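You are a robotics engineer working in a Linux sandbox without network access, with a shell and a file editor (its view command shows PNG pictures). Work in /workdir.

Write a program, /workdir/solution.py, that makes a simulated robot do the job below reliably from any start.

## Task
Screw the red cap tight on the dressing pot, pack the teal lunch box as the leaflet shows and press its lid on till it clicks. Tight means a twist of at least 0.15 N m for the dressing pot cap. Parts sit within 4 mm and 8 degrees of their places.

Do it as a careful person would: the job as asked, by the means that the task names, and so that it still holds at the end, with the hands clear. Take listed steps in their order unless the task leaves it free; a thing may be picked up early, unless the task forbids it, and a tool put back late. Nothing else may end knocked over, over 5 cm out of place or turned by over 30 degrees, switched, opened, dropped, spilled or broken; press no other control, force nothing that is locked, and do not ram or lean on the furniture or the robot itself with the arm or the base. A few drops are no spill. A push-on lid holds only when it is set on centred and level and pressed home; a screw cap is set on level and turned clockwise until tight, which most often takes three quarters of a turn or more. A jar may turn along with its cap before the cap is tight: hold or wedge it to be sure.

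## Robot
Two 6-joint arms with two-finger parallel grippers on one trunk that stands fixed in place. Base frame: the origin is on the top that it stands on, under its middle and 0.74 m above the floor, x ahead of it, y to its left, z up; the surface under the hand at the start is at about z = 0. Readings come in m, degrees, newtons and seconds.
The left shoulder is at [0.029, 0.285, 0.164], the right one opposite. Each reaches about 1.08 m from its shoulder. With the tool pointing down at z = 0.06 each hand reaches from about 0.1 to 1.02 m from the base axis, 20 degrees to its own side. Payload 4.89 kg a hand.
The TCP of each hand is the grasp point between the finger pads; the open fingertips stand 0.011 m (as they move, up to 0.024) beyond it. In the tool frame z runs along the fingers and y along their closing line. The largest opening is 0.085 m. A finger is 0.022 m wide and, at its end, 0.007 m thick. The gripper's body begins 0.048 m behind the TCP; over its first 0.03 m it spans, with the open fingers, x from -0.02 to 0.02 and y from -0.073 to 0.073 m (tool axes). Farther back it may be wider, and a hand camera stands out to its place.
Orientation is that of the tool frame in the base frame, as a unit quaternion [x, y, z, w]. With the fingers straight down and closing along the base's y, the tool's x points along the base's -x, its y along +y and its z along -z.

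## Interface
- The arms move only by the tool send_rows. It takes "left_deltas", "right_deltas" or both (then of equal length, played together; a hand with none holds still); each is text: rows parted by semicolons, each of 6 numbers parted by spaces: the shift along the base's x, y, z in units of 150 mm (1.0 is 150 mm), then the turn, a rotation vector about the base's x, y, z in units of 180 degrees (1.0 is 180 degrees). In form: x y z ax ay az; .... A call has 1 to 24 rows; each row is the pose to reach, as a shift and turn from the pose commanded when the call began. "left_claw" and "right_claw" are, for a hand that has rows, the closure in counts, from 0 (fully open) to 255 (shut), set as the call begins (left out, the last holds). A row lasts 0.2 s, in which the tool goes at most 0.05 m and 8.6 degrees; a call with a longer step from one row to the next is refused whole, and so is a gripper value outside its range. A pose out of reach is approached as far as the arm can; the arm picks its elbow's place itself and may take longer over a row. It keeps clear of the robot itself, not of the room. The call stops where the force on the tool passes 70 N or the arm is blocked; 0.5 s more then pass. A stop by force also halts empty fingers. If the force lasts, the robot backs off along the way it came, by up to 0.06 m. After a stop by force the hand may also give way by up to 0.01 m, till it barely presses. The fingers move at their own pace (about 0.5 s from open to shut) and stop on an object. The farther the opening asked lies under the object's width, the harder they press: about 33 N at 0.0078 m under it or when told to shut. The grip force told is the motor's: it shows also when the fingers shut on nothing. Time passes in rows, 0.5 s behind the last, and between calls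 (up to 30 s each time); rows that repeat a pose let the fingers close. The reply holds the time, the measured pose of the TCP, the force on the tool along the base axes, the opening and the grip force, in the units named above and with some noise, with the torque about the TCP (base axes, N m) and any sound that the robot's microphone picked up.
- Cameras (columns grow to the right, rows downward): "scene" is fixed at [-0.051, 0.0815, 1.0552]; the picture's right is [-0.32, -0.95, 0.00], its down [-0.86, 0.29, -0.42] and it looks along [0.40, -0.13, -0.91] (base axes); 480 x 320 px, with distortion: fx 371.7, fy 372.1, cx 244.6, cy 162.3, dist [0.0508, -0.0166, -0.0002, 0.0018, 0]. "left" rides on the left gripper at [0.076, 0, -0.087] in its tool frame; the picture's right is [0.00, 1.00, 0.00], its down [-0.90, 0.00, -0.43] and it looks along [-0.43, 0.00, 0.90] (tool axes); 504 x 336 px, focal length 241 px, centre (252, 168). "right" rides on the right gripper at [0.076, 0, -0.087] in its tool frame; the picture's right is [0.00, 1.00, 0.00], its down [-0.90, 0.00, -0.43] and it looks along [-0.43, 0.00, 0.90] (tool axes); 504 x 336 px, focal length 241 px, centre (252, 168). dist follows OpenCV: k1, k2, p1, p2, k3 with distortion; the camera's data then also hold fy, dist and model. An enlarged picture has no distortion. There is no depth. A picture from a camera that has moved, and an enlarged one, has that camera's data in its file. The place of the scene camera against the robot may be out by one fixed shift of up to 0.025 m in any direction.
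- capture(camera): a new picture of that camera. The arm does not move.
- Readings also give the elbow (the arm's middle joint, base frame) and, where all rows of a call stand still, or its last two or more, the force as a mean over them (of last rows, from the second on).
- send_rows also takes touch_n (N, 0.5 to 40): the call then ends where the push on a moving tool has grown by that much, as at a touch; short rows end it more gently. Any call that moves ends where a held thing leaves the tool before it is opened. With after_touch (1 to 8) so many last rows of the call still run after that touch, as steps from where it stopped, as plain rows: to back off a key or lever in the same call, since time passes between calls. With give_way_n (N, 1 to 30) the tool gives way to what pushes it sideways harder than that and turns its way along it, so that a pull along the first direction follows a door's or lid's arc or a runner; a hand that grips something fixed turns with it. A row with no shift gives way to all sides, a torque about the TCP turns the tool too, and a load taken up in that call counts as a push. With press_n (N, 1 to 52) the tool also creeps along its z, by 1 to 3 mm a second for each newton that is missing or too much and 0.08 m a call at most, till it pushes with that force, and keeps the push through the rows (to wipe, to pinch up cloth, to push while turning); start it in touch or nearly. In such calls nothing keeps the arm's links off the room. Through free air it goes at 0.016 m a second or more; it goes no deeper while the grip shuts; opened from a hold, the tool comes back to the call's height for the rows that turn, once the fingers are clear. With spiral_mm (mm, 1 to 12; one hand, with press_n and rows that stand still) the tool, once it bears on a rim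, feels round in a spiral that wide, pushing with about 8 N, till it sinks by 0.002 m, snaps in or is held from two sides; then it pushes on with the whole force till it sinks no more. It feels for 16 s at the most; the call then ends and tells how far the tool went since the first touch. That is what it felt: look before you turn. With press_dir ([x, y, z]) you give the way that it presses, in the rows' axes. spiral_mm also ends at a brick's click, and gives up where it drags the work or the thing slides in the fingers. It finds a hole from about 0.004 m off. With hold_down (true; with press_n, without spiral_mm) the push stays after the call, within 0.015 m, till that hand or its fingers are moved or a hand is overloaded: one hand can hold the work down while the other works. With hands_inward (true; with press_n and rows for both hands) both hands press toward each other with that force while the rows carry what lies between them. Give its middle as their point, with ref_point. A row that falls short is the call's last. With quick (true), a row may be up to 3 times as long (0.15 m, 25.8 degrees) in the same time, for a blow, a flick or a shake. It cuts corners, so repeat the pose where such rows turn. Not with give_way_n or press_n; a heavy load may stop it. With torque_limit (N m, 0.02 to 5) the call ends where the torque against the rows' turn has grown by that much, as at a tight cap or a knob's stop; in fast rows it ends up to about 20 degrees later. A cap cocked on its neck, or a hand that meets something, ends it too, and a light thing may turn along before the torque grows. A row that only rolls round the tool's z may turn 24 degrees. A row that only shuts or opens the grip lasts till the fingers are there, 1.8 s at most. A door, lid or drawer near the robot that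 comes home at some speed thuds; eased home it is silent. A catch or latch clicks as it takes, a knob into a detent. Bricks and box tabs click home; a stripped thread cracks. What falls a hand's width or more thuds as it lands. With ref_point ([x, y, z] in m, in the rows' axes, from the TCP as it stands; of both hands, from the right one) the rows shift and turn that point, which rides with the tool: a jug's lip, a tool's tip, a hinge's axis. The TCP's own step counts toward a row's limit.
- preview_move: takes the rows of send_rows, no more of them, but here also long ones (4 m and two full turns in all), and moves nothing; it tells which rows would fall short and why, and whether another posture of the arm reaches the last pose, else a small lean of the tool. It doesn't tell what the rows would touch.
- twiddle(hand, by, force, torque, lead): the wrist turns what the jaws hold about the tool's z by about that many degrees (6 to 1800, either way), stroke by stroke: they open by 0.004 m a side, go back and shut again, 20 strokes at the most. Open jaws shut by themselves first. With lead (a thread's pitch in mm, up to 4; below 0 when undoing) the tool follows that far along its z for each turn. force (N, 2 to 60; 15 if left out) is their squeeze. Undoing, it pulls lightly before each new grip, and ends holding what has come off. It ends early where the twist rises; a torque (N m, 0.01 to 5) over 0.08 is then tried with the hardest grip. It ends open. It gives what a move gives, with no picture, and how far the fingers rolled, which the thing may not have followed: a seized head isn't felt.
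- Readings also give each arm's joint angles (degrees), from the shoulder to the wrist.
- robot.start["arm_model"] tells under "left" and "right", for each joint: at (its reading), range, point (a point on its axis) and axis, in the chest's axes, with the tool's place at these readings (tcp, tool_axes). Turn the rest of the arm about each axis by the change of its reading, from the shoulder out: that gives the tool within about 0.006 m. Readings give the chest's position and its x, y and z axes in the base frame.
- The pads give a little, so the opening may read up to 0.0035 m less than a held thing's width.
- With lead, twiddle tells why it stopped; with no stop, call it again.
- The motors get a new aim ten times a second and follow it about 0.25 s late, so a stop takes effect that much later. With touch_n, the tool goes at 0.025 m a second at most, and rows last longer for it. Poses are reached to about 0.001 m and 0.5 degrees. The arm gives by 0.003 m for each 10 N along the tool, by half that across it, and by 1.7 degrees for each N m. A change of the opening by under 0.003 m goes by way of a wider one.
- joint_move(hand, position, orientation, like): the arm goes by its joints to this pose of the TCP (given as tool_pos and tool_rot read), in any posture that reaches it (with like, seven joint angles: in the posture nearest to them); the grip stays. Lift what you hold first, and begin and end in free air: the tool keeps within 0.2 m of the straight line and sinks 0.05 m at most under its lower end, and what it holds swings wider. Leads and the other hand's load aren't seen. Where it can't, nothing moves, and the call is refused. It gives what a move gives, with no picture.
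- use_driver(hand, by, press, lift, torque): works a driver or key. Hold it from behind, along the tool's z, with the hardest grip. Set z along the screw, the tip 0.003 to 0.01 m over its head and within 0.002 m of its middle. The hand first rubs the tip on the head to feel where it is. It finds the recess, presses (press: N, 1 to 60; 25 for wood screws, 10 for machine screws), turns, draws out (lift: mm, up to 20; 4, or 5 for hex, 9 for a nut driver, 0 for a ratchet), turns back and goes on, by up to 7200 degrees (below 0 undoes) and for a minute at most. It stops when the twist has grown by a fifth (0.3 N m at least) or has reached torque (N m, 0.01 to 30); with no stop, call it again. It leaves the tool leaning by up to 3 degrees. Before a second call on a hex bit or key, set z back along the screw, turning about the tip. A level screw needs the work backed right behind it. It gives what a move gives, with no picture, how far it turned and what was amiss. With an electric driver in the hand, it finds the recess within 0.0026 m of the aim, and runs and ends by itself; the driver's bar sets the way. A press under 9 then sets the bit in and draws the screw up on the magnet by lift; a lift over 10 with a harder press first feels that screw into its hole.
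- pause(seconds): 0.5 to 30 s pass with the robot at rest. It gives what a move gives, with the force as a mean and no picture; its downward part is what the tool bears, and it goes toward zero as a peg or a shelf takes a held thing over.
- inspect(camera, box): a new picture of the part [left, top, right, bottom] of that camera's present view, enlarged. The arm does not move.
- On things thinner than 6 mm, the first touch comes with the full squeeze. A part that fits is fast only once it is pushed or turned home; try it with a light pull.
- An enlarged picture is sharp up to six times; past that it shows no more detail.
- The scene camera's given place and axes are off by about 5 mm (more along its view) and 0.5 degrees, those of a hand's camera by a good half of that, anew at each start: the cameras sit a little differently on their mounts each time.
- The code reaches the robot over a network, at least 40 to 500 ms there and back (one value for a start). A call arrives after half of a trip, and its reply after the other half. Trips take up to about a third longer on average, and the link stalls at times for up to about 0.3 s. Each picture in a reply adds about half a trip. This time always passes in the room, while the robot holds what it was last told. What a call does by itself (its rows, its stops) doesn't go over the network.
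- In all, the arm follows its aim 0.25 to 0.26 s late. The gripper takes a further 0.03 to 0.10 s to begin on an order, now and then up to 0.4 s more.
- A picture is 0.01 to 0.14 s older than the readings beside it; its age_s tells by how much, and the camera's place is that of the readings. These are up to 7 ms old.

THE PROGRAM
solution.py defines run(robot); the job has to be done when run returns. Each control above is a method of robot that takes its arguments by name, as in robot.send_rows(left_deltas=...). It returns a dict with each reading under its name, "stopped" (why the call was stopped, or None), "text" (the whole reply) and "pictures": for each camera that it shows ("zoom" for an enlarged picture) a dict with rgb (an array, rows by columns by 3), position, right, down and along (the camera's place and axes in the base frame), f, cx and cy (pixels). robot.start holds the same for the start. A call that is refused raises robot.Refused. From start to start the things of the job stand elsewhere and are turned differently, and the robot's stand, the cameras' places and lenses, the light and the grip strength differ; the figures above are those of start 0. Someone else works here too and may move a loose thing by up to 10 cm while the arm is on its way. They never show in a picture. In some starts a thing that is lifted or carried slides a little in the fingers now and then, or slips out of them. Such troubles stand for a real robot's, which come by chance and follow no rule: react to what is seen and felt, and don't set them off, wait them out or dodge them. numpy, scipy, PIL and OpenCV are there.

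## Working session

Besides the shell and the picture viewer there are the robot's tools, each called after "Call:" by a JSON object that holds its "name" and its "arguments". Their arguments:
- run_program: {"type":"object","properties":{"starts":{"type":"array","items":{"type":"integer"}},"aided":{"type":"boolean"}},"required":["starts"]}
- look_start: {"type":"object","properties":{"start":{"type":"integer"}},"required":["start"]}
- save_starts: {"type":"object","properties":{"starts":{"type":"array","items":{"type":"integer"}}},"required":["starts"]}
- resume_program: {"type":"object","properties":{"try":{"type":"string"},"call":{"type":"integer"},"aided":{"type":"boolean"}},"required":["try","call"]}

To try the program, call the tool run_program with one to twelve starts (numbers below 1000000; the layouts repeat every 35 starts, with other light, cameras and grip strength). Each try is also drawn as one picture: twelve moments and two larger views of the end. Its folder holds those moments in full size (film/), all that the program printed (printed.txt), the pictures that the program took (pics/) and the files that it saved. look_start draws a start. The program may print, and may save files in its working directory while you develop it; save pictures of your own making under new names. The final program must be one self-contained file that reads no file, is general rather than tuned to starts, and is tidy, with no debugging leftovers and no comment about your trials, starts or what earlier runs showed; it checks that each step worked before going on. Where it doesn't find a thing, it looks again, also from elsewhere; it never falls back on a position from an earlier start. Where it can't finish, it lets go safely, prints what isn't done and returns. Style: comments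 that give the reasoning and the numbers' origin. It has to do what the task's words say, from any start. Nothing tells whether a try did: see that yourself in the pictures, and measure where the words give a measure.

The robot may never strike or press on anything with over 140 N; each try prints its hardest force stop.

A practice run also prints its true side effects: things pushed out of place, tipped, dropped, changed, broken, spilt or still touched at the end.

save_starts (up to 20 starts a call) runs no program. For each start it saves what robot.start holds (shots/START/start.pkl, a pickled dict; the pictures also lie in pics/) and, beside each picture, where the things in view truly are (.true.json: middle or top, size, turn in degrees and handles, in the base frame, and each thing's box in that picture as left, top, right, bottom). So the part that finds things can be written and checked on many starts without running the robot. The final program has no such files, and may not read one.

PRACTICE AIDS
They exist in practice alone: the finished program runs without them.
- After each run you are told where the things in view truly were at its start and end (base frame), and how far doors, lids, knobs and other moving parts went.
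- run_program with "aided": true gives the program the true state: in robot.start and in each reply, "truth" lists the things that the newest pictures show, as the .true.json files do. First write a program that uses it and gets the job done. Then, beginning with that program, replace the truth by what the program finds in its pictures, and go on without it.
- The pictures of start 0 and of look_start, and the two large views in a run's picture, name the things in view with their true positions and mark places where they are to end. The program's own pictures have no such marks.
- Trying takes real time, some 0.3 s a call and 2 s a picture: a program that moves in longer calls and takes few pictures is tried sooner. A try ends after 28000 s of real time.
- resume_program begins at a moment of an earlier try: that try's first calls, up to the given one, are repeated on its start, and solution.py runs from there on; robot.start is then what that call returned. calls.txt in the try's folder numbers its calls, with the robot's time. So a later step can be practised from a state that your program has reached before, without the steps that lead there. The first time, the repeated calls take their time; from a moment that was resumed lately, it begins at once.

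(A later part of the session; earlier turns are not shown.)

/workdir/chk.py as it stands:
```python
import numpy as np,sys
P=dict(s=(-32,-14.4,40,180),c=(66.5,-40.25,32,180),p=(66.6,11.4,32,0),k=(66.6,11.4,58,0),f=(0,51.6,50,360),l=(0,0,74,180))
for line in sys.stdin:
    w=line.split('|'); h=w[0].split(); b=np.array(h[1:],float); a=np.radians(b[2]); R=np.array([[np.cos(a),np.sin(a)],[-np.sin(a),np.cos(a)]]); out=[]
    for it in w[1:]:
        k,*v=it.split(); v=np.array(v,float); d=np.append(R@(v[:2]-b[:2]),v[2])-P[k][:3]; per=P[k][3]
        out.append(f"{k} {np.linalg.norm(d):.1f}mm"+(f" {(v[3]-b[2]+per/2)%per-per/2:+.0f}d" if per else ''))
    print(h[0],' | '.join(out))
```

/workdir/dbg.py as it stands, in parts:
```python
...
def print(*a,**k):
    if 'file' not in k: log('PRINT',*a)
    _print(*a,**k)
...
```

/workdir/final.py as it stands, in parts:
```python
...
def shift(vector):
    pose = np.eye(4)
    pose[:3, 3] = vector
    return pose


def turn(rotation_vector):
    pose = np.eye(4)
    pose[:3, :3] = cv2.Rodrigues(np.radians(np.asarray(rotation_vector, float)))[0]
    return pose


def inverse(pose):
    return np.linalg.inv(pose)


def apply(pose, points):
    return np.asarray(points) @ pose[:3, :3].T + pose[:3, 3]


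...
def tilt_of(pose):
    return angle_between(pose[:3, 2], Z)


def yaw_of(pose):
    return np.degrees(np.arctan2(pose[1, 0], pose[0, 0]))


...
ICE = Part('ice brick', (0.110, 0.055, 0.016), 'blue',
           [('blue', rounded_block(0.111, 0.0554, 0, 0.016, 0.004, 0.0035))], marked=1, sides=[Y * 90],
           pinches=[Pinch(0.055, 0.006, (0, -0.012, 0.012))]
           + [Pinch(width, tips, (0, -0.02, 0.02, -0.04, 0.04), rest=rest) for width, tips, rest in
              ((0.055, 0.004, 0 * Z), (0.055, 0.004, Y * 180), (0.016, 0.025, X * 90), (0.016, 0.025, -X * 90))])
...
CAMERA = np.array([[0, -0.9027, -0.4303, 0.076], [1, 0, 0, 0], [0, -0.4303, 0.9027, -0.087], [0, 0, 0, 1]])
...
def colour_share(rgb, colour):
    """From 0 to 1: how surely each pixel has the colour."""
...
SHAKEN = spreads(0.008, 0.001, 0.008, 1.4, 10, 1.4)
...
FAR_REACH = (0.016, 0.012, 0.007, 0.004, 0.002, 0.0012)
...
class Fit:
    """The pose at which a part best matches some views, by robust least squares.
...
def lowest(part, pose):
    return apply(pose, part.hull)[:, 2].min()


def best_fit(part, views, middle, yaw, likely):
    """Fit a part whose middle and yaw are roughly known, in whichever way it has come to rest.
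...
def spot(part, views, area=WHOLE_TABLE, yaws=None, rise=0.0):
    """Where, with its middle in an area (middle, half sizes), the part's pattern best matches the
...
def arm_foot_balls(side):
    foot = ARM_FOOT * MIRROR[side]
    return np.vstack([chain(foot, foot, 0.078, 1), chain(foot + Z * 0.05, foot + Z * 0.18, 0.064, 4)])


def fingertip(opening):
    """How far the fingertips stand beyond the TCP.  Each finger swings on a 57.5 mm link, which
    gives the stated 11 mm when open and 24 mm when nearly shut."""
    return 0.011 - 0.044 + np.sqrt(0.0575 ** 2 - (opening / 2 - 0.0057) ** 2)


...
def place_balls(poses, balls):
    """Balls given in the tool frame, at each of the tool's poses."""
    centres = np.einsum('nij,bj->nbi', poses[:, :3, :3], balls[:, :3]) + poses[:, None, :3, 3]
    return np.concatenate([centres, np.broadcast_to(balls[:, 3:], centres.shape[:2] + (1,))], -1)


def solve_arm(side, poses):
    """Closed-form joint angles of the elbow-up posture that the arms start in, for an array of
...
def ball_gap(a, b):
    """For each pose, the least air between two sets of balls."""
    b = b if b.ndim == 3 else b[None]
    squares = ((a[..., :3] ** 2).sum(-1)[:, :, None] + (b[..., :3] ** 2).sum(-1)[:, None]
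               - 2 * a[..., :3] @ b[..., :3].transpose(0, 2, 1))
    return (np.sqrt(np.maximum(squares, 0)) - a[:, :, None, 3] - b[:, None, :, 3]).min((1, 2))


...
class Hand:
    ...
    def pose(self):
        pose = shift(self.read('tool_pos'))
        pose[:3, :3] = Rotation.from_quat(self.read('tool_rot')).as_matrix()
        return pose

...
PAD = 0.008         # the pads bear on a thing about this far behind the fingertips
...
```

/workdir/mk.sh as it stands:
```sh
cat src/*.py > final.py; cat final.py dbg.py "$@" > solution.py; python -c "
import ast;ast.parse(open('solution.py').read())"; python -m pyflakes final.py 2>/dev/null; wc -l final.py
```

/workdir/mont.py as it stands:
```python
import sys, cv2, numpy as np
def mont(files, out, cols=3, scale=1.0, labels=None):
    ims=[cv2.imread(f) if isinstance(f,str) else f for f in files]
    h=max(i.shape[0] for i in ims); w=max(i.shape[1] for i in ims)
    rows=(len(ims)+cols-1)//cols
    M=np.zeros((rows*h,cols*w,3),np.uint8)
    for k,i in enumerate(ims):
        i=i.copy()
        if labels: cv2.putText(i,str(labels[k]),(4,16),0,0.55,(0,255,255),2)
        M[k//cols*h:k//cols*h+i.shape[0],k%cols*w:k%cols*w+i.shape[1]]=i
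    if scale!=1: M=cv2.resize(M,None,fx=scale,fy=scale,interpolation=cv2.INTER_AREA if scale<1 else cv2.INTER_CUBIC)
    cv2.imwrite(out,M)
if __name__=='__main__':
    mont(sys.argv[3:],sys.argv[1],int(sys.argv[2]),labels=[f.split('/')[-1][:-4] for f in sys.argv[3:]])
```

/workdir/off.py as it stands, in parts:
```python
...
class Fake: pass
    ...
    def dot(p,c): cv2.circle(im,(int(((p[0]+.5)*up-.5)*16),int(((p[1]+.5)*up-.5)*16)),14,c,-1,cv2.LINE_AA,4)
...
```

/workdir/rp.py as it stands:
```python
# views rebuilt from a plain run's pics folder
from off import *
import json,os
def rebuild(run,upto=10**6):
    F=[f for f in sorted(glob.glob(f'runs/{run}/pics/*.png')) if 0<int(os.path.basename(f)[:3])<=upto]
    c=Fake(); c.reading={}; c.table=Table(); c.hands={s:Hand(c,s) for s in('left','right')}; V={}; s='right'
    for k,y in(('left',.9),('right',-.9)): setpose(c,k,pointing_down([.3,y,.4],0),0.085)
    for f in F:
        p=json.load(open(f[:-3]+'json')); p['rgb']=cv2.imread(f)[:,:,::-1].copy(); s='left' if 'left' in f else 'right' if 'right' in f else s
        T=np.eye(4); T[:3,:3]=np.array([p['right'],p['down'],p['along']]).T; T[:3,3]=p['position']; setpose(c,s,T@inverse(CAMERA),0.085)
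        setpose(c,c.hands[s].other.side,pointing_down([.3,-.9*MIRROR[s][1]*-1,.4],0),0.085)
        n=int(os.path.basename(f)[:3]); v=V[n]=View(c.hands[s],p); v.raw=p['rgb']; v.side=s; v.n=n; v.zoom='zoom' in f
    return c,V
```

```bash
cd /workdir; d=$(ls -d runs/* | tail -1); echo $d; grep -v "feel" $d/log.txt | cut -c1-200
```

```text
runs/053_start364
[  6 p  4 t587] examine fork [422. 125.  53.] tilt 22.1 yaw -74 sh [0.58 0.83] n [171  86] doubt 0.3
[  6 p  4 t587] coax fork [422. 125.  53.] tilt 22.1 yaw -74 [-0.001  -0.0037  0.003 ]
[ 10 p  4 t601] touch_top left lean 0 high 1.0
[ 11 p  4 t601]      l {'press_n': 4.5} [413.1 167.1  77.8] j6 125.7 F [-0.2, -1.2, 2.8] T [-0.07, 0.0, -0.04] 0.0003  []
[ 17 p  6 t614] look_into_box fork [425. 125.  50.] tilt 0.0 yaw -71 sh [0.68 0.53] n [84 68] doubt 0.9 misfit [2.6 3.2]
[ 21 p  6 t622] touch_top left lean 0 high -0.4
[ 29 p 10 t629] examine lid [ 403. -221.   24.] tilt 3.4 yaw 2 sh [0.8  0.79] n [147 183] doubt 0.6
[ 29 p 10 t629] pick lid right cost 25.6 lean 0 open 0.040 tool yaw 2 goal [0.378 0.111 0.056]
[ 40 p 11 t646] pick grip 0.016 38.8
[ 43 p 12 t653] in hand lid [376. 111. 109.] tilt 0.2 yaw 106 moved [ 0.1 -0.4 -1.5] [-0.2 -0.1 -0. ] sh [0.78] [104]
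[ 52 p 12 t660]      r {'press_n': 10, 'spiral_mm': 4} [377.1 112.2  96.9] j6 -58.9 F [-1.6, -2.1, 7.7] T [-0.09, 0.05, 0.03] 0.016  []
[ 53 p 12 t678]      r {'press_n': 15} [377.4 112.5  96.8] j6 -59.0 F [-2.3, -2.6, 13.3] T [-0.08, 0.1, 0.05] 0.016  []
[ 54 p 12 t680]      r {'press_n': 25} [377.5 112.3  95.9] j6 -59.0 F [-4.5, -5.1, 22.7] T [-0.1, 0.22, -0.01] 0.016  ['heard: snap']
[ 55 p 12 t682]      r {'press_n': 35} [377.7 112.6  95.9] j6 -59.0 F [-6.3, -8.1, 34.4] T [-0.23, 0.28, -0.03] 0.016  []
[ 56 p 12 t684] release lid [-1.3  0.8  0.1]
[ 63 p 14 t697] look_into_box lid [378. 111.  74.] tilt 0.6 yaw 106 sh [1.   0.62] n [182 153] doubt 0.6 misfit [0.5 0.8]
[ 68 p 16 t704] look_into_box lid [378. 111.  74.] tilt 0.8 yaw 106 sh [0.37 0.99] n [135 174] doubt 0.6 misfit [7.7 0.9]
[ 68 p 16 t704] PRINT lid ok
[ 74 p 18 t714] look_into_box lid [378. 111.  73.] tilt 0.9 yaw 106 sh [0.96 0.56] n [136 133] doubt 1.0 misfit [6.9 1. ]
[ 82 p 22 t725] examine lid [378. 111.  75.] tilt 0.6 yaw -74 sh [0.65 0.87] n [139 127] doubt 0.7
[ 82 p 22 t725] PRINT lid ok
```

```bash
cd /workdir && sh mk.sh && cp final.py solution.py && rm -rf src_054 && cp -r src src_054 && md5sum solution.py && tail -3 solution.py
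```

```text
2230 final.py
1762df0797d54ccb250282a689ccfc86  solution.py
    if not persist(cell, recover):
        lower_loads(cell)
    print('Not done: ' + ', '.join(step[0] for step in steps) + '.' if steps else 'The lunch box is packed and shut.')
```

Call:
{"name": "run_program", "arguments": {"starts": [374,375,376,377,378,379,380,381,382,383,384,388], "aided": false}}

```text
start 374: the program ran to its end; ended at 650 s after 397 calls; force stops 0; side effects: none; picture: runs/054_start374/film.png
truly, at the start (base frame, m): teal lunch box middle [0.295, -0.131, 0.033], turned -94.0 degrees; ice brick middle [0.19, 0.243, 0.016], turned -7.0 degrees; salad tub middle [0.407, 0.21, 0.028], turned 56.0 degrees; chickpea tub middle [0.108, -0.045, 0.028], turned -79.0 degrees; dressing pot middle [0.15, -0.141, 0.028], turned 48.0 degrees; lunch fork middle [0.284, 0.154, 0.02], turned -93.0 degrees; lunch box lid middle [0.265, -0.542, 0.024], turned 102.0 degrees; lunch box leaflet middle [0.563, -0.111, 0.133], turned -90.0 degrees; grey lunch box board middle [0.279, -0.386, 0.004], turned -90.0 degrees; white lunch box board middle [0.308, 0.153, 0.008], turned -93.0 degrees
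truly, at the end (base frame, m): teal lunch box middle [0.296, -0.129, 0.033], turned -94.0 degrees; salad tub middle [0.283, -0.098, 0.04], turned -94.0 degrees; chickpea tub middle [0.252, -0.191, 0.032], turned 84.0 degrees; dressing pot middle [0.302, -0.196, 0.032], turned -60.0 degrees; lunch fork middle [0.347, -0.133, 0.05], turned -94.0 degrees; dressing pot cap middle [0.302, -0.196, 0.058], turned 94.0 degrees; lunch box lid middle [0.296, -0.129, 0.074], turned -94.0 degrees; white lunch box board middle [0.308, 0.153, 0.008], turned -93.0 degrees; lunch box leaflet middle [0.563, -0.111, 0.133], turned -90.0 degrees; grey lunch box board middle [0.279, -0.386, 0.004], turned -90.0 degrees
The lunch box is packed and shut.

start 375: the program ran to its end; ended at 848 s after 485 calls; force stops 0; side effects: none; picture: runs/054_start375/film.png
truly, at the start (base frame, m): teal lunch box middle [0.252, -0.044, 0.033], turned -161.0 degrees; ice brick middle [0.182, 0.181, 0.016], turned -45.0 degrees; salad tub middle [0.4, 0.277, 0.028], turned 20.0 degrees; dressing pot middle [0.331, -0.242, 0.036], turned 107.0 degrees; lunch fork middle [0.283, 0.199, 0.02], turned -88.0 degrees; dressing pot cap middle [0.206, -0.216, 0.015], turned 95.0 degrees; lunch box lid middle [0.374, -0.418, 0.023], turned 36.0 degrees; lunch box leaflet middle [0.571, -0.056, 0.133], turned -90.0 degrees; white lunch box board middle [0.307, 0.199, 0.008], turned -88.0 degrees; grey lunch box board middle [0.306, -0.315, 0.004], turned -90.0 degrees
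truly, at the end (base frame, m): teal lunch box middle [0.259, -0.046, 0.033], turned -161.0 degrees; salad tub middle [0.283, -0.023, 0.04], turned -161.0 degrees; chickpea tub middle [0.181, -0.029, 0.032], turned 19.0 degrees; dressing pot middle [0.199, -0.079, 0.032], turned -32.0 degrees; lunch fork middle [0.276, -0.094, 0.05], turned -161.0 degrees; dressing pot cap middle [0.199, -0.079, 0.058], turned -133.0 degrees; lunch box lid middle [0.259, -0.046, 0.074], turned -161.0 degrees; lunch box leaflet middle [0.571, -0.056, 0.133], turned -90.0 degrees; white lunch box board middle [0.307, 0.199, 0.008], turned -88.0 degrees; grey lunch box board middle [0.306, -0.315, 0.004], turned -90.0 degrees
Setback: the capped dressing pot slipped out of the fingers.
Setback: the capped dressing pot slipped out of the fingers.
The lunch box is packed and shut.

start 376: the program ran to its end; ended at 720 s after 483 calls; force stops 0; side effects: none; picture: runs/054_start376/film.png
truly, at the start (base frame, m): teal lunch box middle [0.347, 0.022, 0.033], turned -74.0 degrees; ice brick middle [0.169, 0.013, 0.008], turned 40.0 degrees; salad tub middle [0.419, 0.314, 0.028], turned -28.0 degrees; chickpea tub middle [0.352, -0.214, 0.036], turned 66.0 degrees; dressing pot middle [0.159, -0.273, 0.028], turned -151.0 degrees; lunch fork middle [0.279, 0.276, 0.02], turned -96.0 degrees; dressing pot cap middle [0.191, -0.101, 0.007], turned 25.0 degrees; lunch box lid middle [0.391, -0.379, 0.024], turned -3.0 degrees; lunch box leaflet middle [0.607, -0.053, 0.133], turned -88.0 degrees; white lunch box board middle [0.303, 0.274, 0.008], turned -96.0 degrees; grey lunch box board middle [0.356, -0.265, 0.004], turned -90.0 degrees
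truly, at the end (base frame, m): teal lunch box middle [0.355, 0.026, 0.033], turned -73.0 degrees; salad tub middle [0.333, 0.051, 0.04], turned -73.0 degrees; chickpea tub middle [0.337, -0.049, 0.032], turned 107.0 degrees; dressing pot middle [0.385, -0.035, 0.032], turned -49.0 degrees; lunch fork middle [0.404, 0.04, 0.05], turned -72.0 degrees; dressing pot cap middle [0.385, -0.035, 0.058], turned 28.0 degrees; lunch box lid middle [0.355, 0.026, 0.074], turned 107.0 degrees; lunch box leaflet middle [0.607, -0.053, 0.133], turned -88.0 degrees; grey lunch box board middle [0.356, -0.265, 0.004], turned -90.0 degrees; white lunch box board middle [0.303, 0.274, 0.008], turned -96.0 degrees
Setback: the fingers shut to 0 mm instead of 55 mm.
Setback: the fork does not sit in its place.
Setback: the fork does not sit in its place.
The lunch box is packed and shut.

start 377: the program ran to its end; ended at 575 s after 384 calls; force stops 0; side effects: none; picture: runs/054_start377/film.png
truly, at the start (base frame, m): teal lunch box middle [0.301, 0.08, 0.033], turned -176.0 degrees; ice brick middle [0.128, 0.154, 0.008], turned 116.0 degrees; salad tub middle [0.438, 0.304, 0.028], turned -86.0 degrees; chickpea tub middle [0.471, 0.14, 0.028], turned -41.0 degrees; dressing pot middle [0.166, -0.127, 0.028], turned 83.0 degrees; lunch fork middle [0.336, 0.356, 0.02], turned -91.0 degrees; dressing pot cap middle [0.243, -0.335, 0.007], turned -14.0 degrees; lunch box lid middle [0.39, -0.136, 0.026], turned -113.0 degrees; lunch box leaflet middle [0.619, 0.117, 0.133], turned -90.0 degrees; white lunch box board middle [0.36, 0.356, 0.008], turned -91.0 degrees; grey lunch box board middle [0.356, -0.165, 0.004], turned -90.0 degrees
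truly, at the end (base frame, m): teal lunch box middle [0.302, 0.08, 0.033], turned -176.0 degrees; salad tub middle [0.333, 0.097, 0.04], turned -176.0 degrees; chickpea tub middle [0.234, 0.115, 0.032], turned -175.0 degrees; dressing pot middle [0.237, 0.064, 0.032], turned -46.0 degrees; lunch fork middle [0.306, 0.028, 0.05], turned -176.0 degrees; dressing pot cap middle [0.237, 0.064, 0.058], turned -37.0 degrees; lunch box lid middle [0.302, 0.08, 0.074], turned 4.0 degrees; white lunch box board middle [0.36, 0.356, 0.008], turned -91.0 degrees; lunch box leaflet middle [0.619, 0.117, 0.133], turned -90.0 degrees; grey lunch box board middle [0.356, -0.165, 0.004], turned -90.0 degrees
The lunch box is packed and shut.

start 378: the program ran to its end; ended at 774 s after 490 calls; force stops 0; side effects: none; picture: runs/054_start378/film.png
truly, at the start (base frame, m): teal lunch box middle [0.303, 0.15, 0.033], turned -31.0 degrees; ice brick middle [0.212, 0.419, 0.014], turned 156.0 degrees; salad tub middle [0.431, 0.38, 0.028], turned -91.0 degrees; chickpea tub middle [0.097, -0.064, 0.028], turned 108.0 degrees; dressing pot middle [0.369, -0.346, 0.028], turned 175.0 degrees; lunch fork middle [0.337, 0.382, 0.02], turned -91.0 degrees; dressing pot cap middle [0.254, -0.011, 0.007], turned 4.0 degrees; lunch box lid middle [0.422, -0.111, 0.025], turned 92.0 degrees; lunch box leaflet middle [0.614, 0.096, 0.133], turned -92.0 degrees; white lunch box board middle [0.361, 0.382, 0.008], turned -91.0 degrees; grey lunch box board middle [0.356, -0.165, 0.004], turned -90.0 degrees
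truly, at the end (base frame, m): teal lunch box middle [0.272, 0.025, 0.033], turned -1.0 degrees; salad tub middle [0.241, 0.011, 0.04], turned -2.0 degrees; chickpea tub middle [0.339, -0.018, 0.032], turned -1.0 degrees; dressing pot middle [0.339, 0.035, 0.032], turned 171.0 degrees; lunch fork middle [0.274, 0.076, 0.05], turned -1.0 degrees; dressing pot cap middle [0.339, 0.035, 0.058], turned 112.0 degrees; lunch box lid middle [0.272, 0.025, 0.074], turned 179.0 degrees; white lunch box board middle [0.361, 0.382, 0.008], turned -91.0 degrees; grey lunch box board middle [0.356, -0.168, 0.004], turned -90.0 degrees; lunch box leaflet middle [0.614, 0.096, 0.133], turned -92.0 degrees
Setback: the right hand did not get through: it fell short.
Setback: the right hand did not get through: it fell short.
Setback: the right hand did not get through: it fell short.
Setback: the right hand did not get through: it fell short.
Setback: the right hand did not get through: it fell short.
The lunch box is packed and shut.

start 379: the program ran to its end; ended at 1585 s after 759 calls; force stops 0; side effects: none; picture: runs/054_start379/film.png
truly, at the start (base frame, m): teal lunch box middle [0.324, 0.032, 0.033], turned 165.0 degrees; ice brick middle [0.138, 0.246, 0.013], turned -176.0 degrees; salad tub middle [0.394, 0.31, 0.028], turned 93.0 degrees; chickpea tub middle [0.105, 0.146, 0.028], turned -32.0 degrees; dressing pot middle [0.099, -0.051, 0.028], turned -18.0 degrees; lunch fork middle [0.278, 0.323, 0.02], turned -86.0 degrees; dressing pot cap middle [0.191, -0.337, 0.014], turned 177.0 degrees; lunch box lid middle [0.393, -0.279, 0.026], turned -12.0 degrees; lunch box leaflet middle [0.556, 0.05, 0.133], turned -90.0 degrees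; white lunch box board middle [0.302, 0.325, 0.008], turned -86.0 degrees
truly, at the end (base frame, m): teal lunch box middle [0.325, 0.032, 0.033], turned 165.0 degrees; salad tub middle [0.361, 0.036, 0.04], turned 165.0 degrees; chickpea tub middle [0.27, 0.089, 0.032], turned 165.0 degrees; lunch fork middle [0.312, -0.018, 0.05], turned 165.0 degrees; dressing pot cap middle [0.257, 0.038, 0.058], turned -36.0 degrees; lunch box lid middle [0.325, 0.032, 0.074], turned 165.0 degrees; grey lunch box board middle [0.311, -0.226, 0.004], turned -89.0 degrees; lunch box leaflet middle [0.556, 0.05, 0.133], turned -90.0 degrees; white lunch box board middle [0.302, 0.325, 0.008], turned -86.0 degrees
Setback: the chickpea tub is nowhere to be seen.
Setback: the chickpea tub is nowhere to be seen.
Setback: the dressing pot has moved.
The lunch box is packed and shut.

start 380: the program ran to its end; ended at 769 s after 445 calls; force stops 0; side effects: none; picture: runs/054_start380/film.png
truly, at the start (base frame, m): teal lunch box middle [0.332, -0.012, 0.033], turned -91.0 degrees; ice brick middle [0.195, 0.282, 0.014], turned 165.0 degrees; salad tub middle [0.397, 0.223, 0.028], turned 91.0 degrees; chickpea tub middle [0.461, 0.018, 0.028], turned 109.0 degrees; lunch fork middle [0.32, 0.267, 0.02], turned -92.0 degrees; dressing pot cap middle [0.156, -0.013, 0.007], turned 130.0 degrees; lunch box lid middle [0.376, -0.328, 0.026], turned -111.0 degrees; lunch box leaflet middle [0.617, -0.014, 0.133], turned -90.0 degrees; white lunch box board middle [0.344, 0.266, 0.008], turned -92.0 degrees; grey lunch box board middle [0.336, -0.283, 0.004], turned -100.0 degrees
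truly, at the end (base frame, m): teal lunch box middle [0.334, -0.011, 0.033], turned -91.0 degrees; salad tub middle [0.32, 0.021, 0.04], turned -91.0 degrees; chickpea tub middle [0.292, -0.078, 0.032], turned -92.0 degrees; dressing pot middle [0.344, -0.078, 0.032], turned 87.0 degrees; lunch fork middle [0.388, -0.011, 0.05], turned -92.0 degrees; dressing pot cap middle [0.344, -0.078, 0.058], turned -129.0 degrees; lunch box lid middle [0.334, -0.011, 0.074], turned -91.0 degrees; grey lunch box board middle [0.336, -0.283, 0.004], turned -100.0 degrees; lunch box leaflet middle [0.617, -0.014, 0.133], turned -90.0 degrees; white lunch box board middle [0.344, 0.266, 0.008], turned -92.0 degrees
Setback: the ice brick does not sit in its place.
The lunch box is packed and shut.

start 381: the program ran to its end; ended at 1149 s after 764 calls; force stops 0; side effects: none; picture: runs/054_start381/film.png
truly, at the start (base frame, m): teal lunch box middle [0.235, 0.06, 0.033], turned -20.0 degrees; ice brick middle [0.212, 0.33, 0.014], turned 174.0 degrees; salad tub middle [0.447, 0.356, 0.028], turned -21.0 degrees; chickpea tub middle [0.43, 0.104, 0.028], turned -57.0 degrees; dressing pot middle [0.227, -0.384, 0.036], turned -178.0 degrees; lunch fork middle [0.333, 0.292, 0.02], turned -94.0 degrees; dressing pot cap middle [0.067, -0.134, 0.007], turned -80.0 degrees; lunch box lid middle [0.389, -0.303, 0.026], turned -88.0 degrees; lunch box leaflet middle [0.608, -0.051, 0.133], turned -87.0 degrees; grey lunch box board middle [0.349, -0.304, 0.004], turned -88.0 degrees; white lunch box board middle [0.357, 0.291, 0.008], turned -94.0 degrees
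truly, at the end (base frame, m): teal lunch box middle [0.235, 0.06, 0.033], turned -21.0 degrees; lunch box lid middle [0.235, 0.06, 0.074], turned -21.0 degrees; grey lunch box board middle [0.349, -0.304, 0.004], turned -88.0 degrees; white lunch box board middle [0.357, 0.291, 0.008], turned -94.0 degrees; lunch box leaflet middle [0.608, -0.051, 0.133], turned -87.0 degrees
Setback: the fingers shut to 0 mm instead of 44 mm.
Setback: the cap does not lie in the fingers as it should.
Setback: the cap slipped out of the fingers.
Setback: the fingers met something on their way to the cap.
Setback: the fingers met something on their way to the cap.
Setback: the cap slipped out of the fingers.
Setback: the lid slipped out of the fingers.
Setback: the lid slipped out of the fingers.
Setback: the lid slipped out of the fingers.
Setback: the lid slipped out of the fingers.
The lunch box is packed and shut.

start 382: the program ran to its end; ended at 792 s after 458 calls; force stops 0; side effects: none; picture: runs/054_start382/film.png
truly, at the start (base frame, m): teal lunch box middle [0.189, 0.066, 0.033], turned 8.0 degrees; ice brick middle [0.389, 0.218, 0.013], turned -86.0 degrees; salad tub middle [0.504, 0.418, 0.027], turned -36.0 degrees; chickpea tub middle [0.442, 0.07, 0.028], turned -135.0 degrees; dressing pot middle [0.115, -0.163, 0.028], turned -25.0 degrees; lunch fork middle [0.337, 0.35, 0.02], turned -90.0 degrees; dressing pot cap middle [0.234, -0.338, 0.007], turned 47.0 degrees; lunch box lid middle [0.348, -0.123, 0.026], turned -176.0 degrees; lunch box leaflet middle [0.606, 0.1, 0.133], turned -90.0 degrees; grey lunch box board middle [0.356, -0.165, 0.004], turned -90.0 degrees; white lunch box board middle [0.361, 0.35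, 0.008], turned -90.0 degrees
truly, at the end (base frame, m): teal lunch box middle [0.19, 0.067, 0.033], turned 8.0 degrees; salad tub middle [0.16, 0.049, 0.04], turned 8.0 degrees; chickpea tub middle [0.26, 0.037, 0.032], turned -173.0 degrees; dressing pot middle [0.254, 0.088, 0.032], turned 68.0 degrees; lunch fork middle [0.183, 0.118, 0.05], turned 8.0 degrees; dressing pot cap middle [0.254, 0.088, 0.058], turned -178.0 degrees; lunch box lid middle [0.19, 0.067, 0.074], turned 8.0 degrees; grey lunch box board middle [0.356, -0.165, 0.004], turned -90.0 degrees; white lunch box board middle [0.361, 0.35, 0.008], turned -90.0 degrees; lunch box leaflet middle [0.606, 0.1, 0.133], turned -90.0 degrees
Setback: the ice brick slipped out of the fingers.
Setback: the ice brick slipped out of the fingers.
The lunch box is packed and shut.

start 383: the program ran to its end; ended at 935 s after 546 calls; force stops 0; side effects: none; picture: runs/054_start383/film.png
truly, at the start (base frame, m): teal lunch box middle [0.281, -0.007, 0.033], turned 117.0 degrees; ice brick middle [0.222, 0.29, 0.015], turned 115.0 degrees; salad tub middle [0.419, 0.303, 0.028], turned 86.0 degrees; chickpea tub middle [0.193, -0.214, 0.032], turned 26.0 degrees; dressing pot middle [0.062, -0.251, 0.028], turned -148.0 degrees; lunch fork middle [0.336, 0.252, 0.02], turned -88.0 degrees; dressing pot cap middle [0.394, -0.417, 0.007], turned -111.0 degrees; lunch box lid middle [0.396, -0.265, 0.026], turned -90.0 degrees; lunch box leaflet middle [0.619, 0.026, 0.133], turned -90.0 degrees; white lunch box board middle [0.36, 0.253, 0.008], turned -88.0 degrees; grey lunch box board middle [0.356, -0.265, 0.004], turned -90.0 degrees
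truly, at the end (base frame, m): teal lunch box middle [0.332, 0.01, 0.033], turned 117.0 degrees; salad tub middle [0.358, -0.011, 0.04], turned 117.0 degrees; chickpea tub middle [0.339, 0.087, 0.032], turned 117.0 degrees; dressing pot middle [0.292, 0.065, 0.032], turned 37.0 degrees; lunch fork middle [0.287, -0.013, 0.05], turned 118.0 degrees; dressing pot cap middle [0.292, 0.065, 0.058], turned -52.0 degrees; lunch box lid middle [0.332, 0.01, 0.074], turned -63.0 degrees; grey lunch box board middle [0.356, -0.265, 0.004], turned -90.0 degrees; lunch box leaflet middle [0.619, 0.026, 0.133], turned -90.0 degrees; white lunch box board middle [0.36, 0.253, 0.008], turned -88.0 degrees
Setback: the fingers met something on their way to the cap.
Setback: the fingers met something on their way to the cap.
Setback: the box is not where it was.
The lunch box is packed and shut.

start 384: the program ran to its end; ended at 967 s after 561 calls; force stops 0; side effects: none; picture: runs/054_start384/film.png
truly, at the start (base frame, m): teal lunch box middle [0.322, -0.101, 0.033], turned -89.0 degrees; ice brick middle [0.127, -0.081, 0.008], turned -149.0 degrees; salad tub middle [0.307, 0.22, 0.028], turned 88.0 degrees; chickpea tub middle [0.446, -0.191, 0.028], turned -130.0 degrees; dressing pot middle [0.169, -0.249, 0.028], turned -128.0 degrees; lunch fork middle [0.233, 0.148, 0.02], turned -70.0 degrees; lunch box lid middle [0.383, -0.403, 0.026], turned -100.0 degrees; lunch box leaflet middle [0.617, -0.088, 0.133], turned -90.0 degrees; white lunch box board middle [0.256, 0.156, 0.008], turned -70.0 degrees; grey lunch box board middle [0.344, -0.396, 0.004], turned -100.0 degrees
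truly, at the end (base frame, m): teal lunch box middle [0.324, -0.101, 0.033], turned -89.0 degrees; salad tub middle [0.309, -0.068, 0.04], turned -89.0 degrees; chickpea tub middle [0.285, -0.167, 0.032], turned -89.0 degrees; dressing pot middle [0.337, -0.167, 0.032], turned 92.0 degrees; lunch fork middle [0.377, -0.1, 0.05], turned -89.0 degrees; dressing pot cap middle [0.337, -0.167, 0.058], turned 145.0 degrees; lunch box lid middle [0.324, -0.101, 0.074], turned 91.0 degrees; white lunch box board middle [0.256, 0.156, 0.008], turned -70.0 degrees; lunch box leaflet middle [0.617, -0.088, 0.133], turned -90.0 degrees; grey lunch box board middle [0.344, -0.396, 0.004], turned -100.0 degrees
Setback: the fingers shut to 0 mm instead of 55 mm.
Setback: the lid slipped out of the fingers.
Setback: the lid slipped out of the fingers.
The lunch box is packed and shut.

start 388: the program ran to its end; ended at 763 s after 462 calls; force stops 0; side effects: none; picture: runs/054_start388/film.png
truly, at the start (base frame, m): teal lunch box middle [0.189, 0.054, 0.033], turned 175.0 degrees; ice brick middle [0.053, 0.219, 0.008], turned -104.0 degrees; salad tub middle [0.401, 0.348, 0.028], turned -9.0 degrees; lunch fork middle [0.286, 0.316, 0.02], turned -90.0 degrees; dressing pot cap middle [0.1, -0.072, 0.007], turned -86.0 degrees; lunch box lid middle [0.35, -0.228, 0.026], turned -92.0 degrees; lunch box leaflet middle [0.567, 0.029, 0.133], turned -90.0 degrees; white lunch box board middle [0.31, 0.316, 0.008], turned -90.0 degrees; grey lunch box board middle [0.31, -0.227, 0.004], turned -92.0 degrees
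truly, at the end (base frame, m): teal lunch box middle [0.19, 0.055, 0.033], turned 175.0 degrees; lunch box lid middle [0.19, 0.055, 0.074], turned 175.0 degrees; white lunch box board middle [0.31, 0.316, 0.008], turned -90.0 degrees; grey lunch box board middle [0.31, -0.227, 0.004], turned -92.0 degrees; lunch box leaflet middle [0.567, 0.029, 0.133], turned -90.0 degrees
Setback: the ice brick slipped out of the fingers.
Setback: the lid slipped out of the fingers.
The lunch box is packed and shut.
```

```bash
cd /workdir && python chk.py <<E
374 296 -129 -94|s 283 -98 40 -94|c 252 -191 32 84|k 302 -196 58|f 347 -133 50 -94|l 296 -129 74 -94
375 259 -46 -161|s 283 -23 40 -161|c 181 -29 32 19|k 199 -79 58|f 276 -94 50 -161|l 259 -46 74 -161
376 355 26 -73|s 333 51 40 -73|c 337 -49 32 107|k 385 -35 58|f 404 40 50 -72|l 355 26 74 107
377 302 80 -176|s 333 97 40 -176|c 234 115 32 -175|k 237 64 58|f 306 28 50 -176|l 302 80 74 4
378 272 25 -1|s 241 11 40 -2|c 339 -18 32 -1|k 339 35 58|f 274 76 50 -1|l 272 25 74 179
379 325 32 165|s 361 36 40 165|c 270 89 32 165|k 257 38 58|f 312 -18 50 165|l 325 32 74 165
380 334 -11 -91|s 320 21 40 -91|c 292 -78 32 -92|k 344 -78 58|f 388 -11 50 -92|l 334 -11 74 -91
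382 190 67 8|s 160 49 40 8|c 260 37 32 -173|k 254 88 58|f 183 118 50 8|l 190 67 74 8
383 332 10 117|s 358 -11 40 117|c 339 87 32 117|k 292 65 58|f 287 -13 50 118|l 332 10 74 -63
384 324 -101 -89|s 309 -68 40 -89|c 285 -167 32 -89|k 337 -167 58|f 377 -100 50 -89|l 324 -101 74 91
E
grep -v -E "s (send_rows|capture|inspect)$" runs/054_start378/calls.txt | head; ls runs/054_start378/film; ls runs/054_start378/pics | grep png | tr '\n' ' ' | sed 's/.png//g'
```

```text
374 s 2.1mm +0d | c 1.7mm -2d | k 0.8mm | f 0.6mm +0d | l 0.0mm +0d
375 s 1.9mm +0d | c 2.1mm +0d | k 0.9mm | f 0.8mm +0d | l 0.0mm +0d
376 s 1.8mm +0d | c 1.1mm +0d | k 0.7mm | f 1.1mm +1d | l 0.0mm +0d
377 s 0.4mm +0d | c 1.3mm +1d | k 0.6mm | f 0.7mm +0d | l 0.0mm +0d
378 s 1.3mm -1d | c 2.0mm +0d | k 0.3mm | f 1.2mm +0d | l 0.0mm +0d
379 s 2.1mm +0d | c 1.5mm +0d | k 0.8mm | f 0.4mm +0d | l 0.0mm +0d
380 s 0.3mm +0d | c 1.4mm -1d | k 0.3mm | f 2.6mm -1d | l 0.0mm +0d
382 s 0.8mm +0d | c 1.6mm -1d | k 0.6mm | f 0.2mm +0d | l 0.0mm +0d
383 s 1.7mm +0d | c 1.4mm +0d | k 0.9mm | f 1.1mm +1d | l 0.0mm +0d
384 s 1.3mm +0d | c 1.2mm +0d | k 0.6mm | f 1.4mm +0d | l 0.0mm +0d
133 225.1 s pause
134 226.2 s pause
135 227.3 s pause
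148 246.0 s pause
149 247.1 s pause
150 248.2 s pause
152 250.1 s pause
153 251.2 s pause
154 252.4 s pause
156 254.3 s pause
00_0s.png
01_33s.png
02_57s.png
03_106s.png
04_139s.png
05_177s.png
06_228s.png
07_288s.png
08_361s.png
09_505s.png
10_627s.png
11_774s.png
000_left 000_right 000_scene 006_right 007_left 011_right 012_left 015_right 016_zoom 020_zoom 022_zoom 025_zoom 029_left 030_zoom 032_left 035_zoom 037_zoom 039_right 040_zoom 043_right 044_zoom 047_left 048_zoom 052_left 053_zoom 055_left 056_zoom 059_left 060_zoom 062_left 063_zoom 066_left 067_zoom 069_right 070_zoom 074_right 075_zoom 078_right 079_zoom 081_right 082_zoom 085_right 086_zoom 088_right 089_zoom 091_right 092_zoom 095_right 096_zoom 098_right 099_zoom 102_right 103_zoom 108_zoom 115_zoom 116_zoom 155_zoom 156_zoom 189_zoom 205_left 206_zoom 209_left 210_zoom 216_zoom 224_zoom 225_zoom 228_left 229_zoom 231_left 232_zoom 235_zoom 236_right 260_right 261_zoom 263_right 264_zoom 266_left 267_zoom 269_left 270_zoom 272_left 273_zoom 276_left 277_zoom 279_right 280_zoom 282_right 283_zoom 285_left 286_zoom 288_left 289_zoom 291_left 292_zoom 296_right 297_zoom 300_left 301_zoom 304_right 305_zoom 307_right 308_zoom 311_left 312_zoom 322_zoom 325_zoom 335_left 336_zoom 338_left 339_zoom 342_zoom 354_left 355_zoom 362_zoom 366_zoom 368_left 369_zoom 371_left 372_zoom 375_zoom 388_zoom 389_zoom 396_zoom 399_right 401_right 402_zoom 404_right 405_zoom 408_right 409_zoom 412_left 413_zoom 416_right 418_right 420_right 423_left 426_left 428_right 429_zoom 431_right 432_zoom 435_zoom 441_zoom 442_right 455_right 458_zoom 460_left 461_zoom 463_left 464_zoom 468_zoom 476_left 477_left 486_zoom 488_zoom 497_zoom 501_zoom 503_right 504_zoom 507_right 508_zoom 512_right 519_right 534_zoom 537_zoom 
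```

View /workdir/runs/054_start378/film.png

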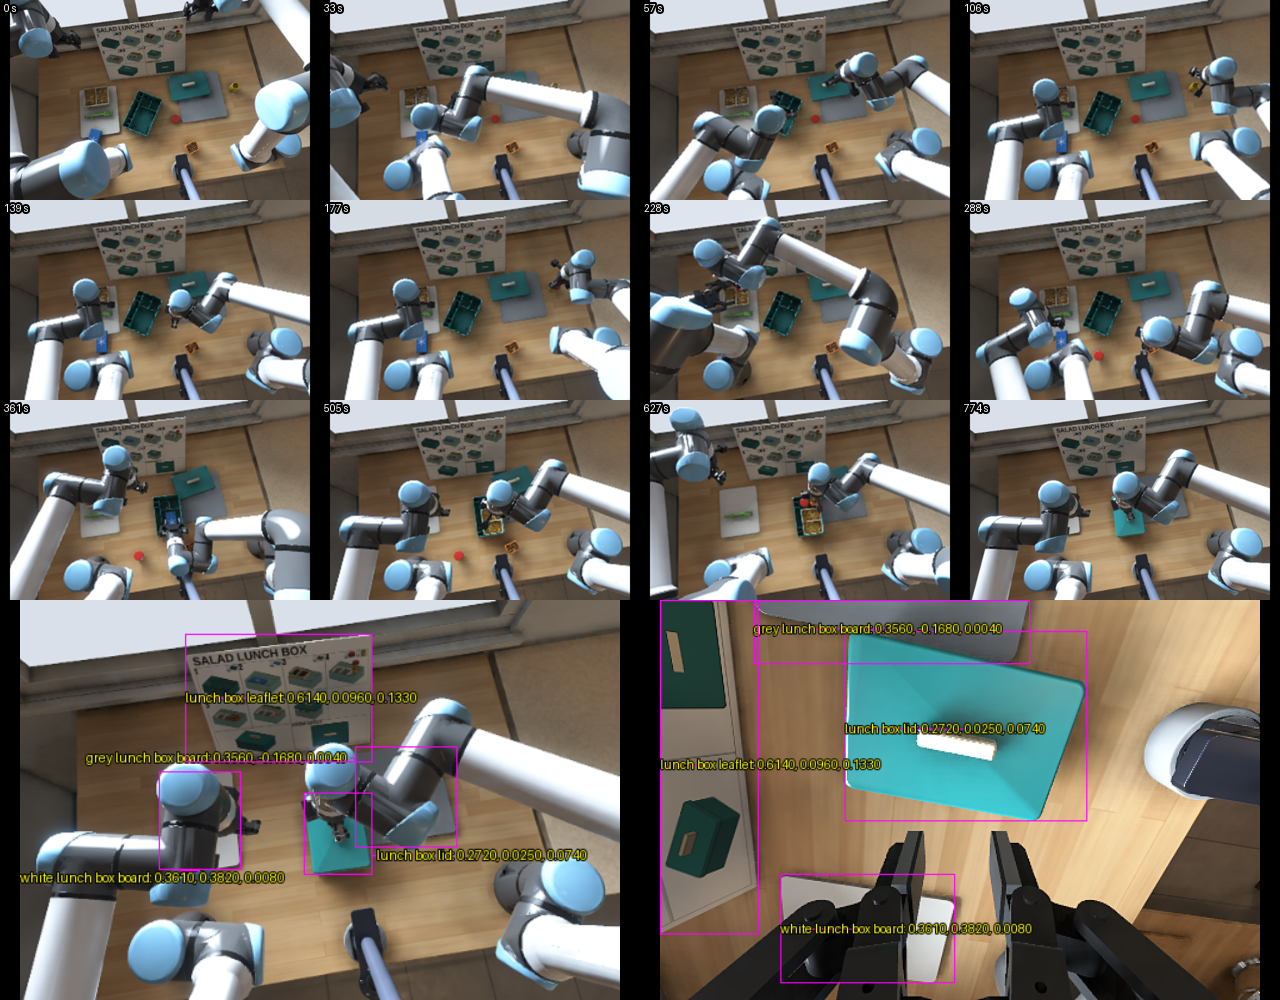

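```bash
cd /workdir && awk '$2>=295 && $2<=400' runs/054_start378/calls.txt | tr '\n' ';' | sed 's/send_rows/R/g; s/ s / /g'; echo; for n in 225_zoom 229_zoom 232_zoom 235_zoom 236_right 260_right; do cat runs/054_start378/pics/$n.json; echo; done; python - <<E
import cv2
from mont import mont
P='runs/054_start378/pics/'
n=['216_zoom','224_zoom','225_zoom','228_left','231_left','235_zoom','236_right','260_right']
mont([cv2.imread(P+x+'.png') for x in n]+[cv2.resize(cv2.imread('runs/054_start378/film/08_361s.png'),(504,336))],'v/m.png',3)
E
```

```text
178 296.7 R;179 296.8 capture;180 297.1 inspect;181 298.8 R;182 302.5 R;183 305.7 R;184 309.5 R;185 309.6 inspect;186 310.5 R;187 314.8 R;188 316.3 R;189 318.1 R;190 321.6 R;191 325.0 R;192 325.1 inspect;193 325.4 inspect;194 328.7 R;195 332.3 R;196 332.4 capture;197 333.0 inspect;198 334.5 R;199 334.6 capture;200 335.1 inspect;201 337.6 R;202 339.6 R;203 339.7 inspect;204 339.9 capture;205 341.1 R;206 341.9 R;207 342.8 R;208 343.6 R;209 344.4 R;210 345.2 R;211 346.1 R;212 349.4 R;213 350.6 R;214 351.7 R;215 352.9 R;216 353.9 R;217 354.9 R;218 356.0 R;219 357.0 R;220 358.0 R;221 359.0 R;222 360.1 R;223 361.1 R;224 362.5 R;225 364.9 R;226 365.0 capture;227 365.4 inspect;228 369.6 R;229 369.7 capture;230 370.1 inspect;231 373.3 R;232 373.4 capture;233 373.7 inspect;234 375.9 R;235 376.1 capture;236 376.3 inspect;237 379.4 R;238 379.5 capture;239 379.9 inspect;240 384.0 R;241 384.1 capture;242 384.5 inspect;243 388.4 R;244 388.5 capture;245 388.7 inspect;246 391.9 R;247 392.0 capture;248 392.2 inspect;249 395.9 R;250 396.0 capture;251 396.2 inspect;252 398.2 R;253 398.4 capture;254 398.6 inspect;
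{"position": [0.1849, 0.205, 0.1811], "right": [0.5129, 0.8585, -0.0074], "down": [0.6564, -0.3865, 0.6479], "along": [0.5533, -0.3372, -0.7617], "f": 266.2, "cx": 225.5, "cy": 185.7, "age_s": 0.048}
{"position": [0.1742, 0.1496, 0.2796], "right": [0.0002, 1.0, -0.0033], "down": [0.7586, 0.002, 0.6515], "along": [0.6515, -0.0027, -0.7586], "f": 319.4, "cx": 334.2, "cy": 222.8, "age_s": 0.053}
{"position": [0.2299, 0.0088, 0.3356], "right": [-0.3371, 0.9414, 0.0072], "down": [0.8506, 0.3013, 0.4309], "along": [0.4035, 0.1514, -0.9024], "f": 277.8, "cx": 238.7, "cy": 193.8, "age_s": 0.041}
{"position": [0.1121, 0.0161, 0.1192], "right": [0.0415, 0.9981, -0.0452], "down": [0.3249, 0.0293, 0.9453], "along": [0.9448, -0.054, -0.3231], "f": 337.2, "cx": 263.2, "cy": 169.4, "age_s": 0.039}
{"position": [0.1117, 0.0163, 0.1188], "right": [0.0428, 0.9981, -0.0448], "down": [0.3224, 0.0287, 0.9461], "along": [0.9457, -0.055, -0.3206], "f": 240.9, "cx": 252.0, "cy": 168.0, "age_s": 0.029}
{"position": [0.3577, -0.1136, 0.2979], "right": [0.0028, 1.0, -0.0008], "down": [0.9047, -0.0022, 0.4262], "along": [0.4262, -0.0019, -0.9047], "f": 240.9, "cx": 252.0, "cy": 168.0, "age_s": 0.051}
```

View /workdir/v/m.png

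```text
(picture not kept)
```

```bash
cd /workdir && export OMP_NUM_THREADS=1 OPENBLAS_NUM_THREADS=1 && cat > t_378.py <<'E'
from rp import *
c,V=rebuild('054_start378',232)
v=V[216]; tool=v.stated@inverse(CAMERA); print('tool above',tool[:3,3].round(3),'lean',round(180-tilt_of(tool)))
for w in V.values(): w.links=w.links[:0]
s,p=spot(ICE,[V[209]])[0]
f=best_fit(ICE,[V[206],V[210]],apply(p,ICE.middle),yaw_of(p),[]); print('ice',f.pose[:3,3].round(3),yaw_of(f.pose),tilt_of(f.pose),f.shares)
g=tool@shift(Z*np.dot(apply(f.pose,ICE.middle)-tool[:3,3],tool[:3,2])-Z*0.012)
for dz in(0,.02,.04,.06,.085):
    T=(shift(Z*dz)@g)[None]; up=solve_arm('left',T)[2]; b=place_balls((shift(Z*dz)@f.pose)[None],ICE.balls)
    print(dz,ball_gap(b,arm_foot_balls('left')).round(3),ball_gap(b,up[0]).round(3))
v=V[224]; t=v.stated@inverse(CAMERA); guess=t@inverse(g)@f.pose; pads=t@shift(Z*(fingertip(0.054)-PAD))
for sw in(-45,-30,30,45,60):
    fit=Fit(ICE,[v],pads@turn(Y*sw)@inverse(pads)@guess,SHAKEN,FAR_REACH,pads,expected=True); print(sw,round(fit.share,2),round(tilt_of(fit.pose)),round(lowest(ICE,fit.pose),3))
ims=[]
for r in(381,388):
    F=sorted(glob.glob(f'runs/054_start{r}/pics/*zoom.png')); out=[]
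    for x in F[::-1]:
        im=cv2.imread(x); rgb=im[:,:,::-1].astype(np.float32)
        if (colour_share(rgb,'green')>.5).sum()>400 and (colour_share(rgb,'teal')>.5).sum()>3000: out.append(im); print(x)
        if len(out)==2: break
    ims+=out+[cv2.imread(F[-1])]
mont(ims,'v/m.png',3)
E
python t_378.py
```

```text
tool above [0.212 0.376 0.102] lean 10
ice [0.199 0.38  0.003] 175.06846665221093 5.235114559252672 [0.65       0.96666667]
0 [0.009] [0.093]
0.02 [0.012] [0.074]
0.04 [0.019] [0.056]
0.06 [0.024] [0.037]
0.085 [0.022] [0.016]
-45 0.3 30 0.096
-30 0.31 29 0.097
30 0.7 31 0.06
45 0.14 44 0.057
60 0.32 69 0.045
runs/054_start381/pics/780_zoom.png
runs/054_start381/pics/776_zoom.png
runs/054_start388/pics/459_zoom.png
runs/054_start388/pics/454_zoom.png
```

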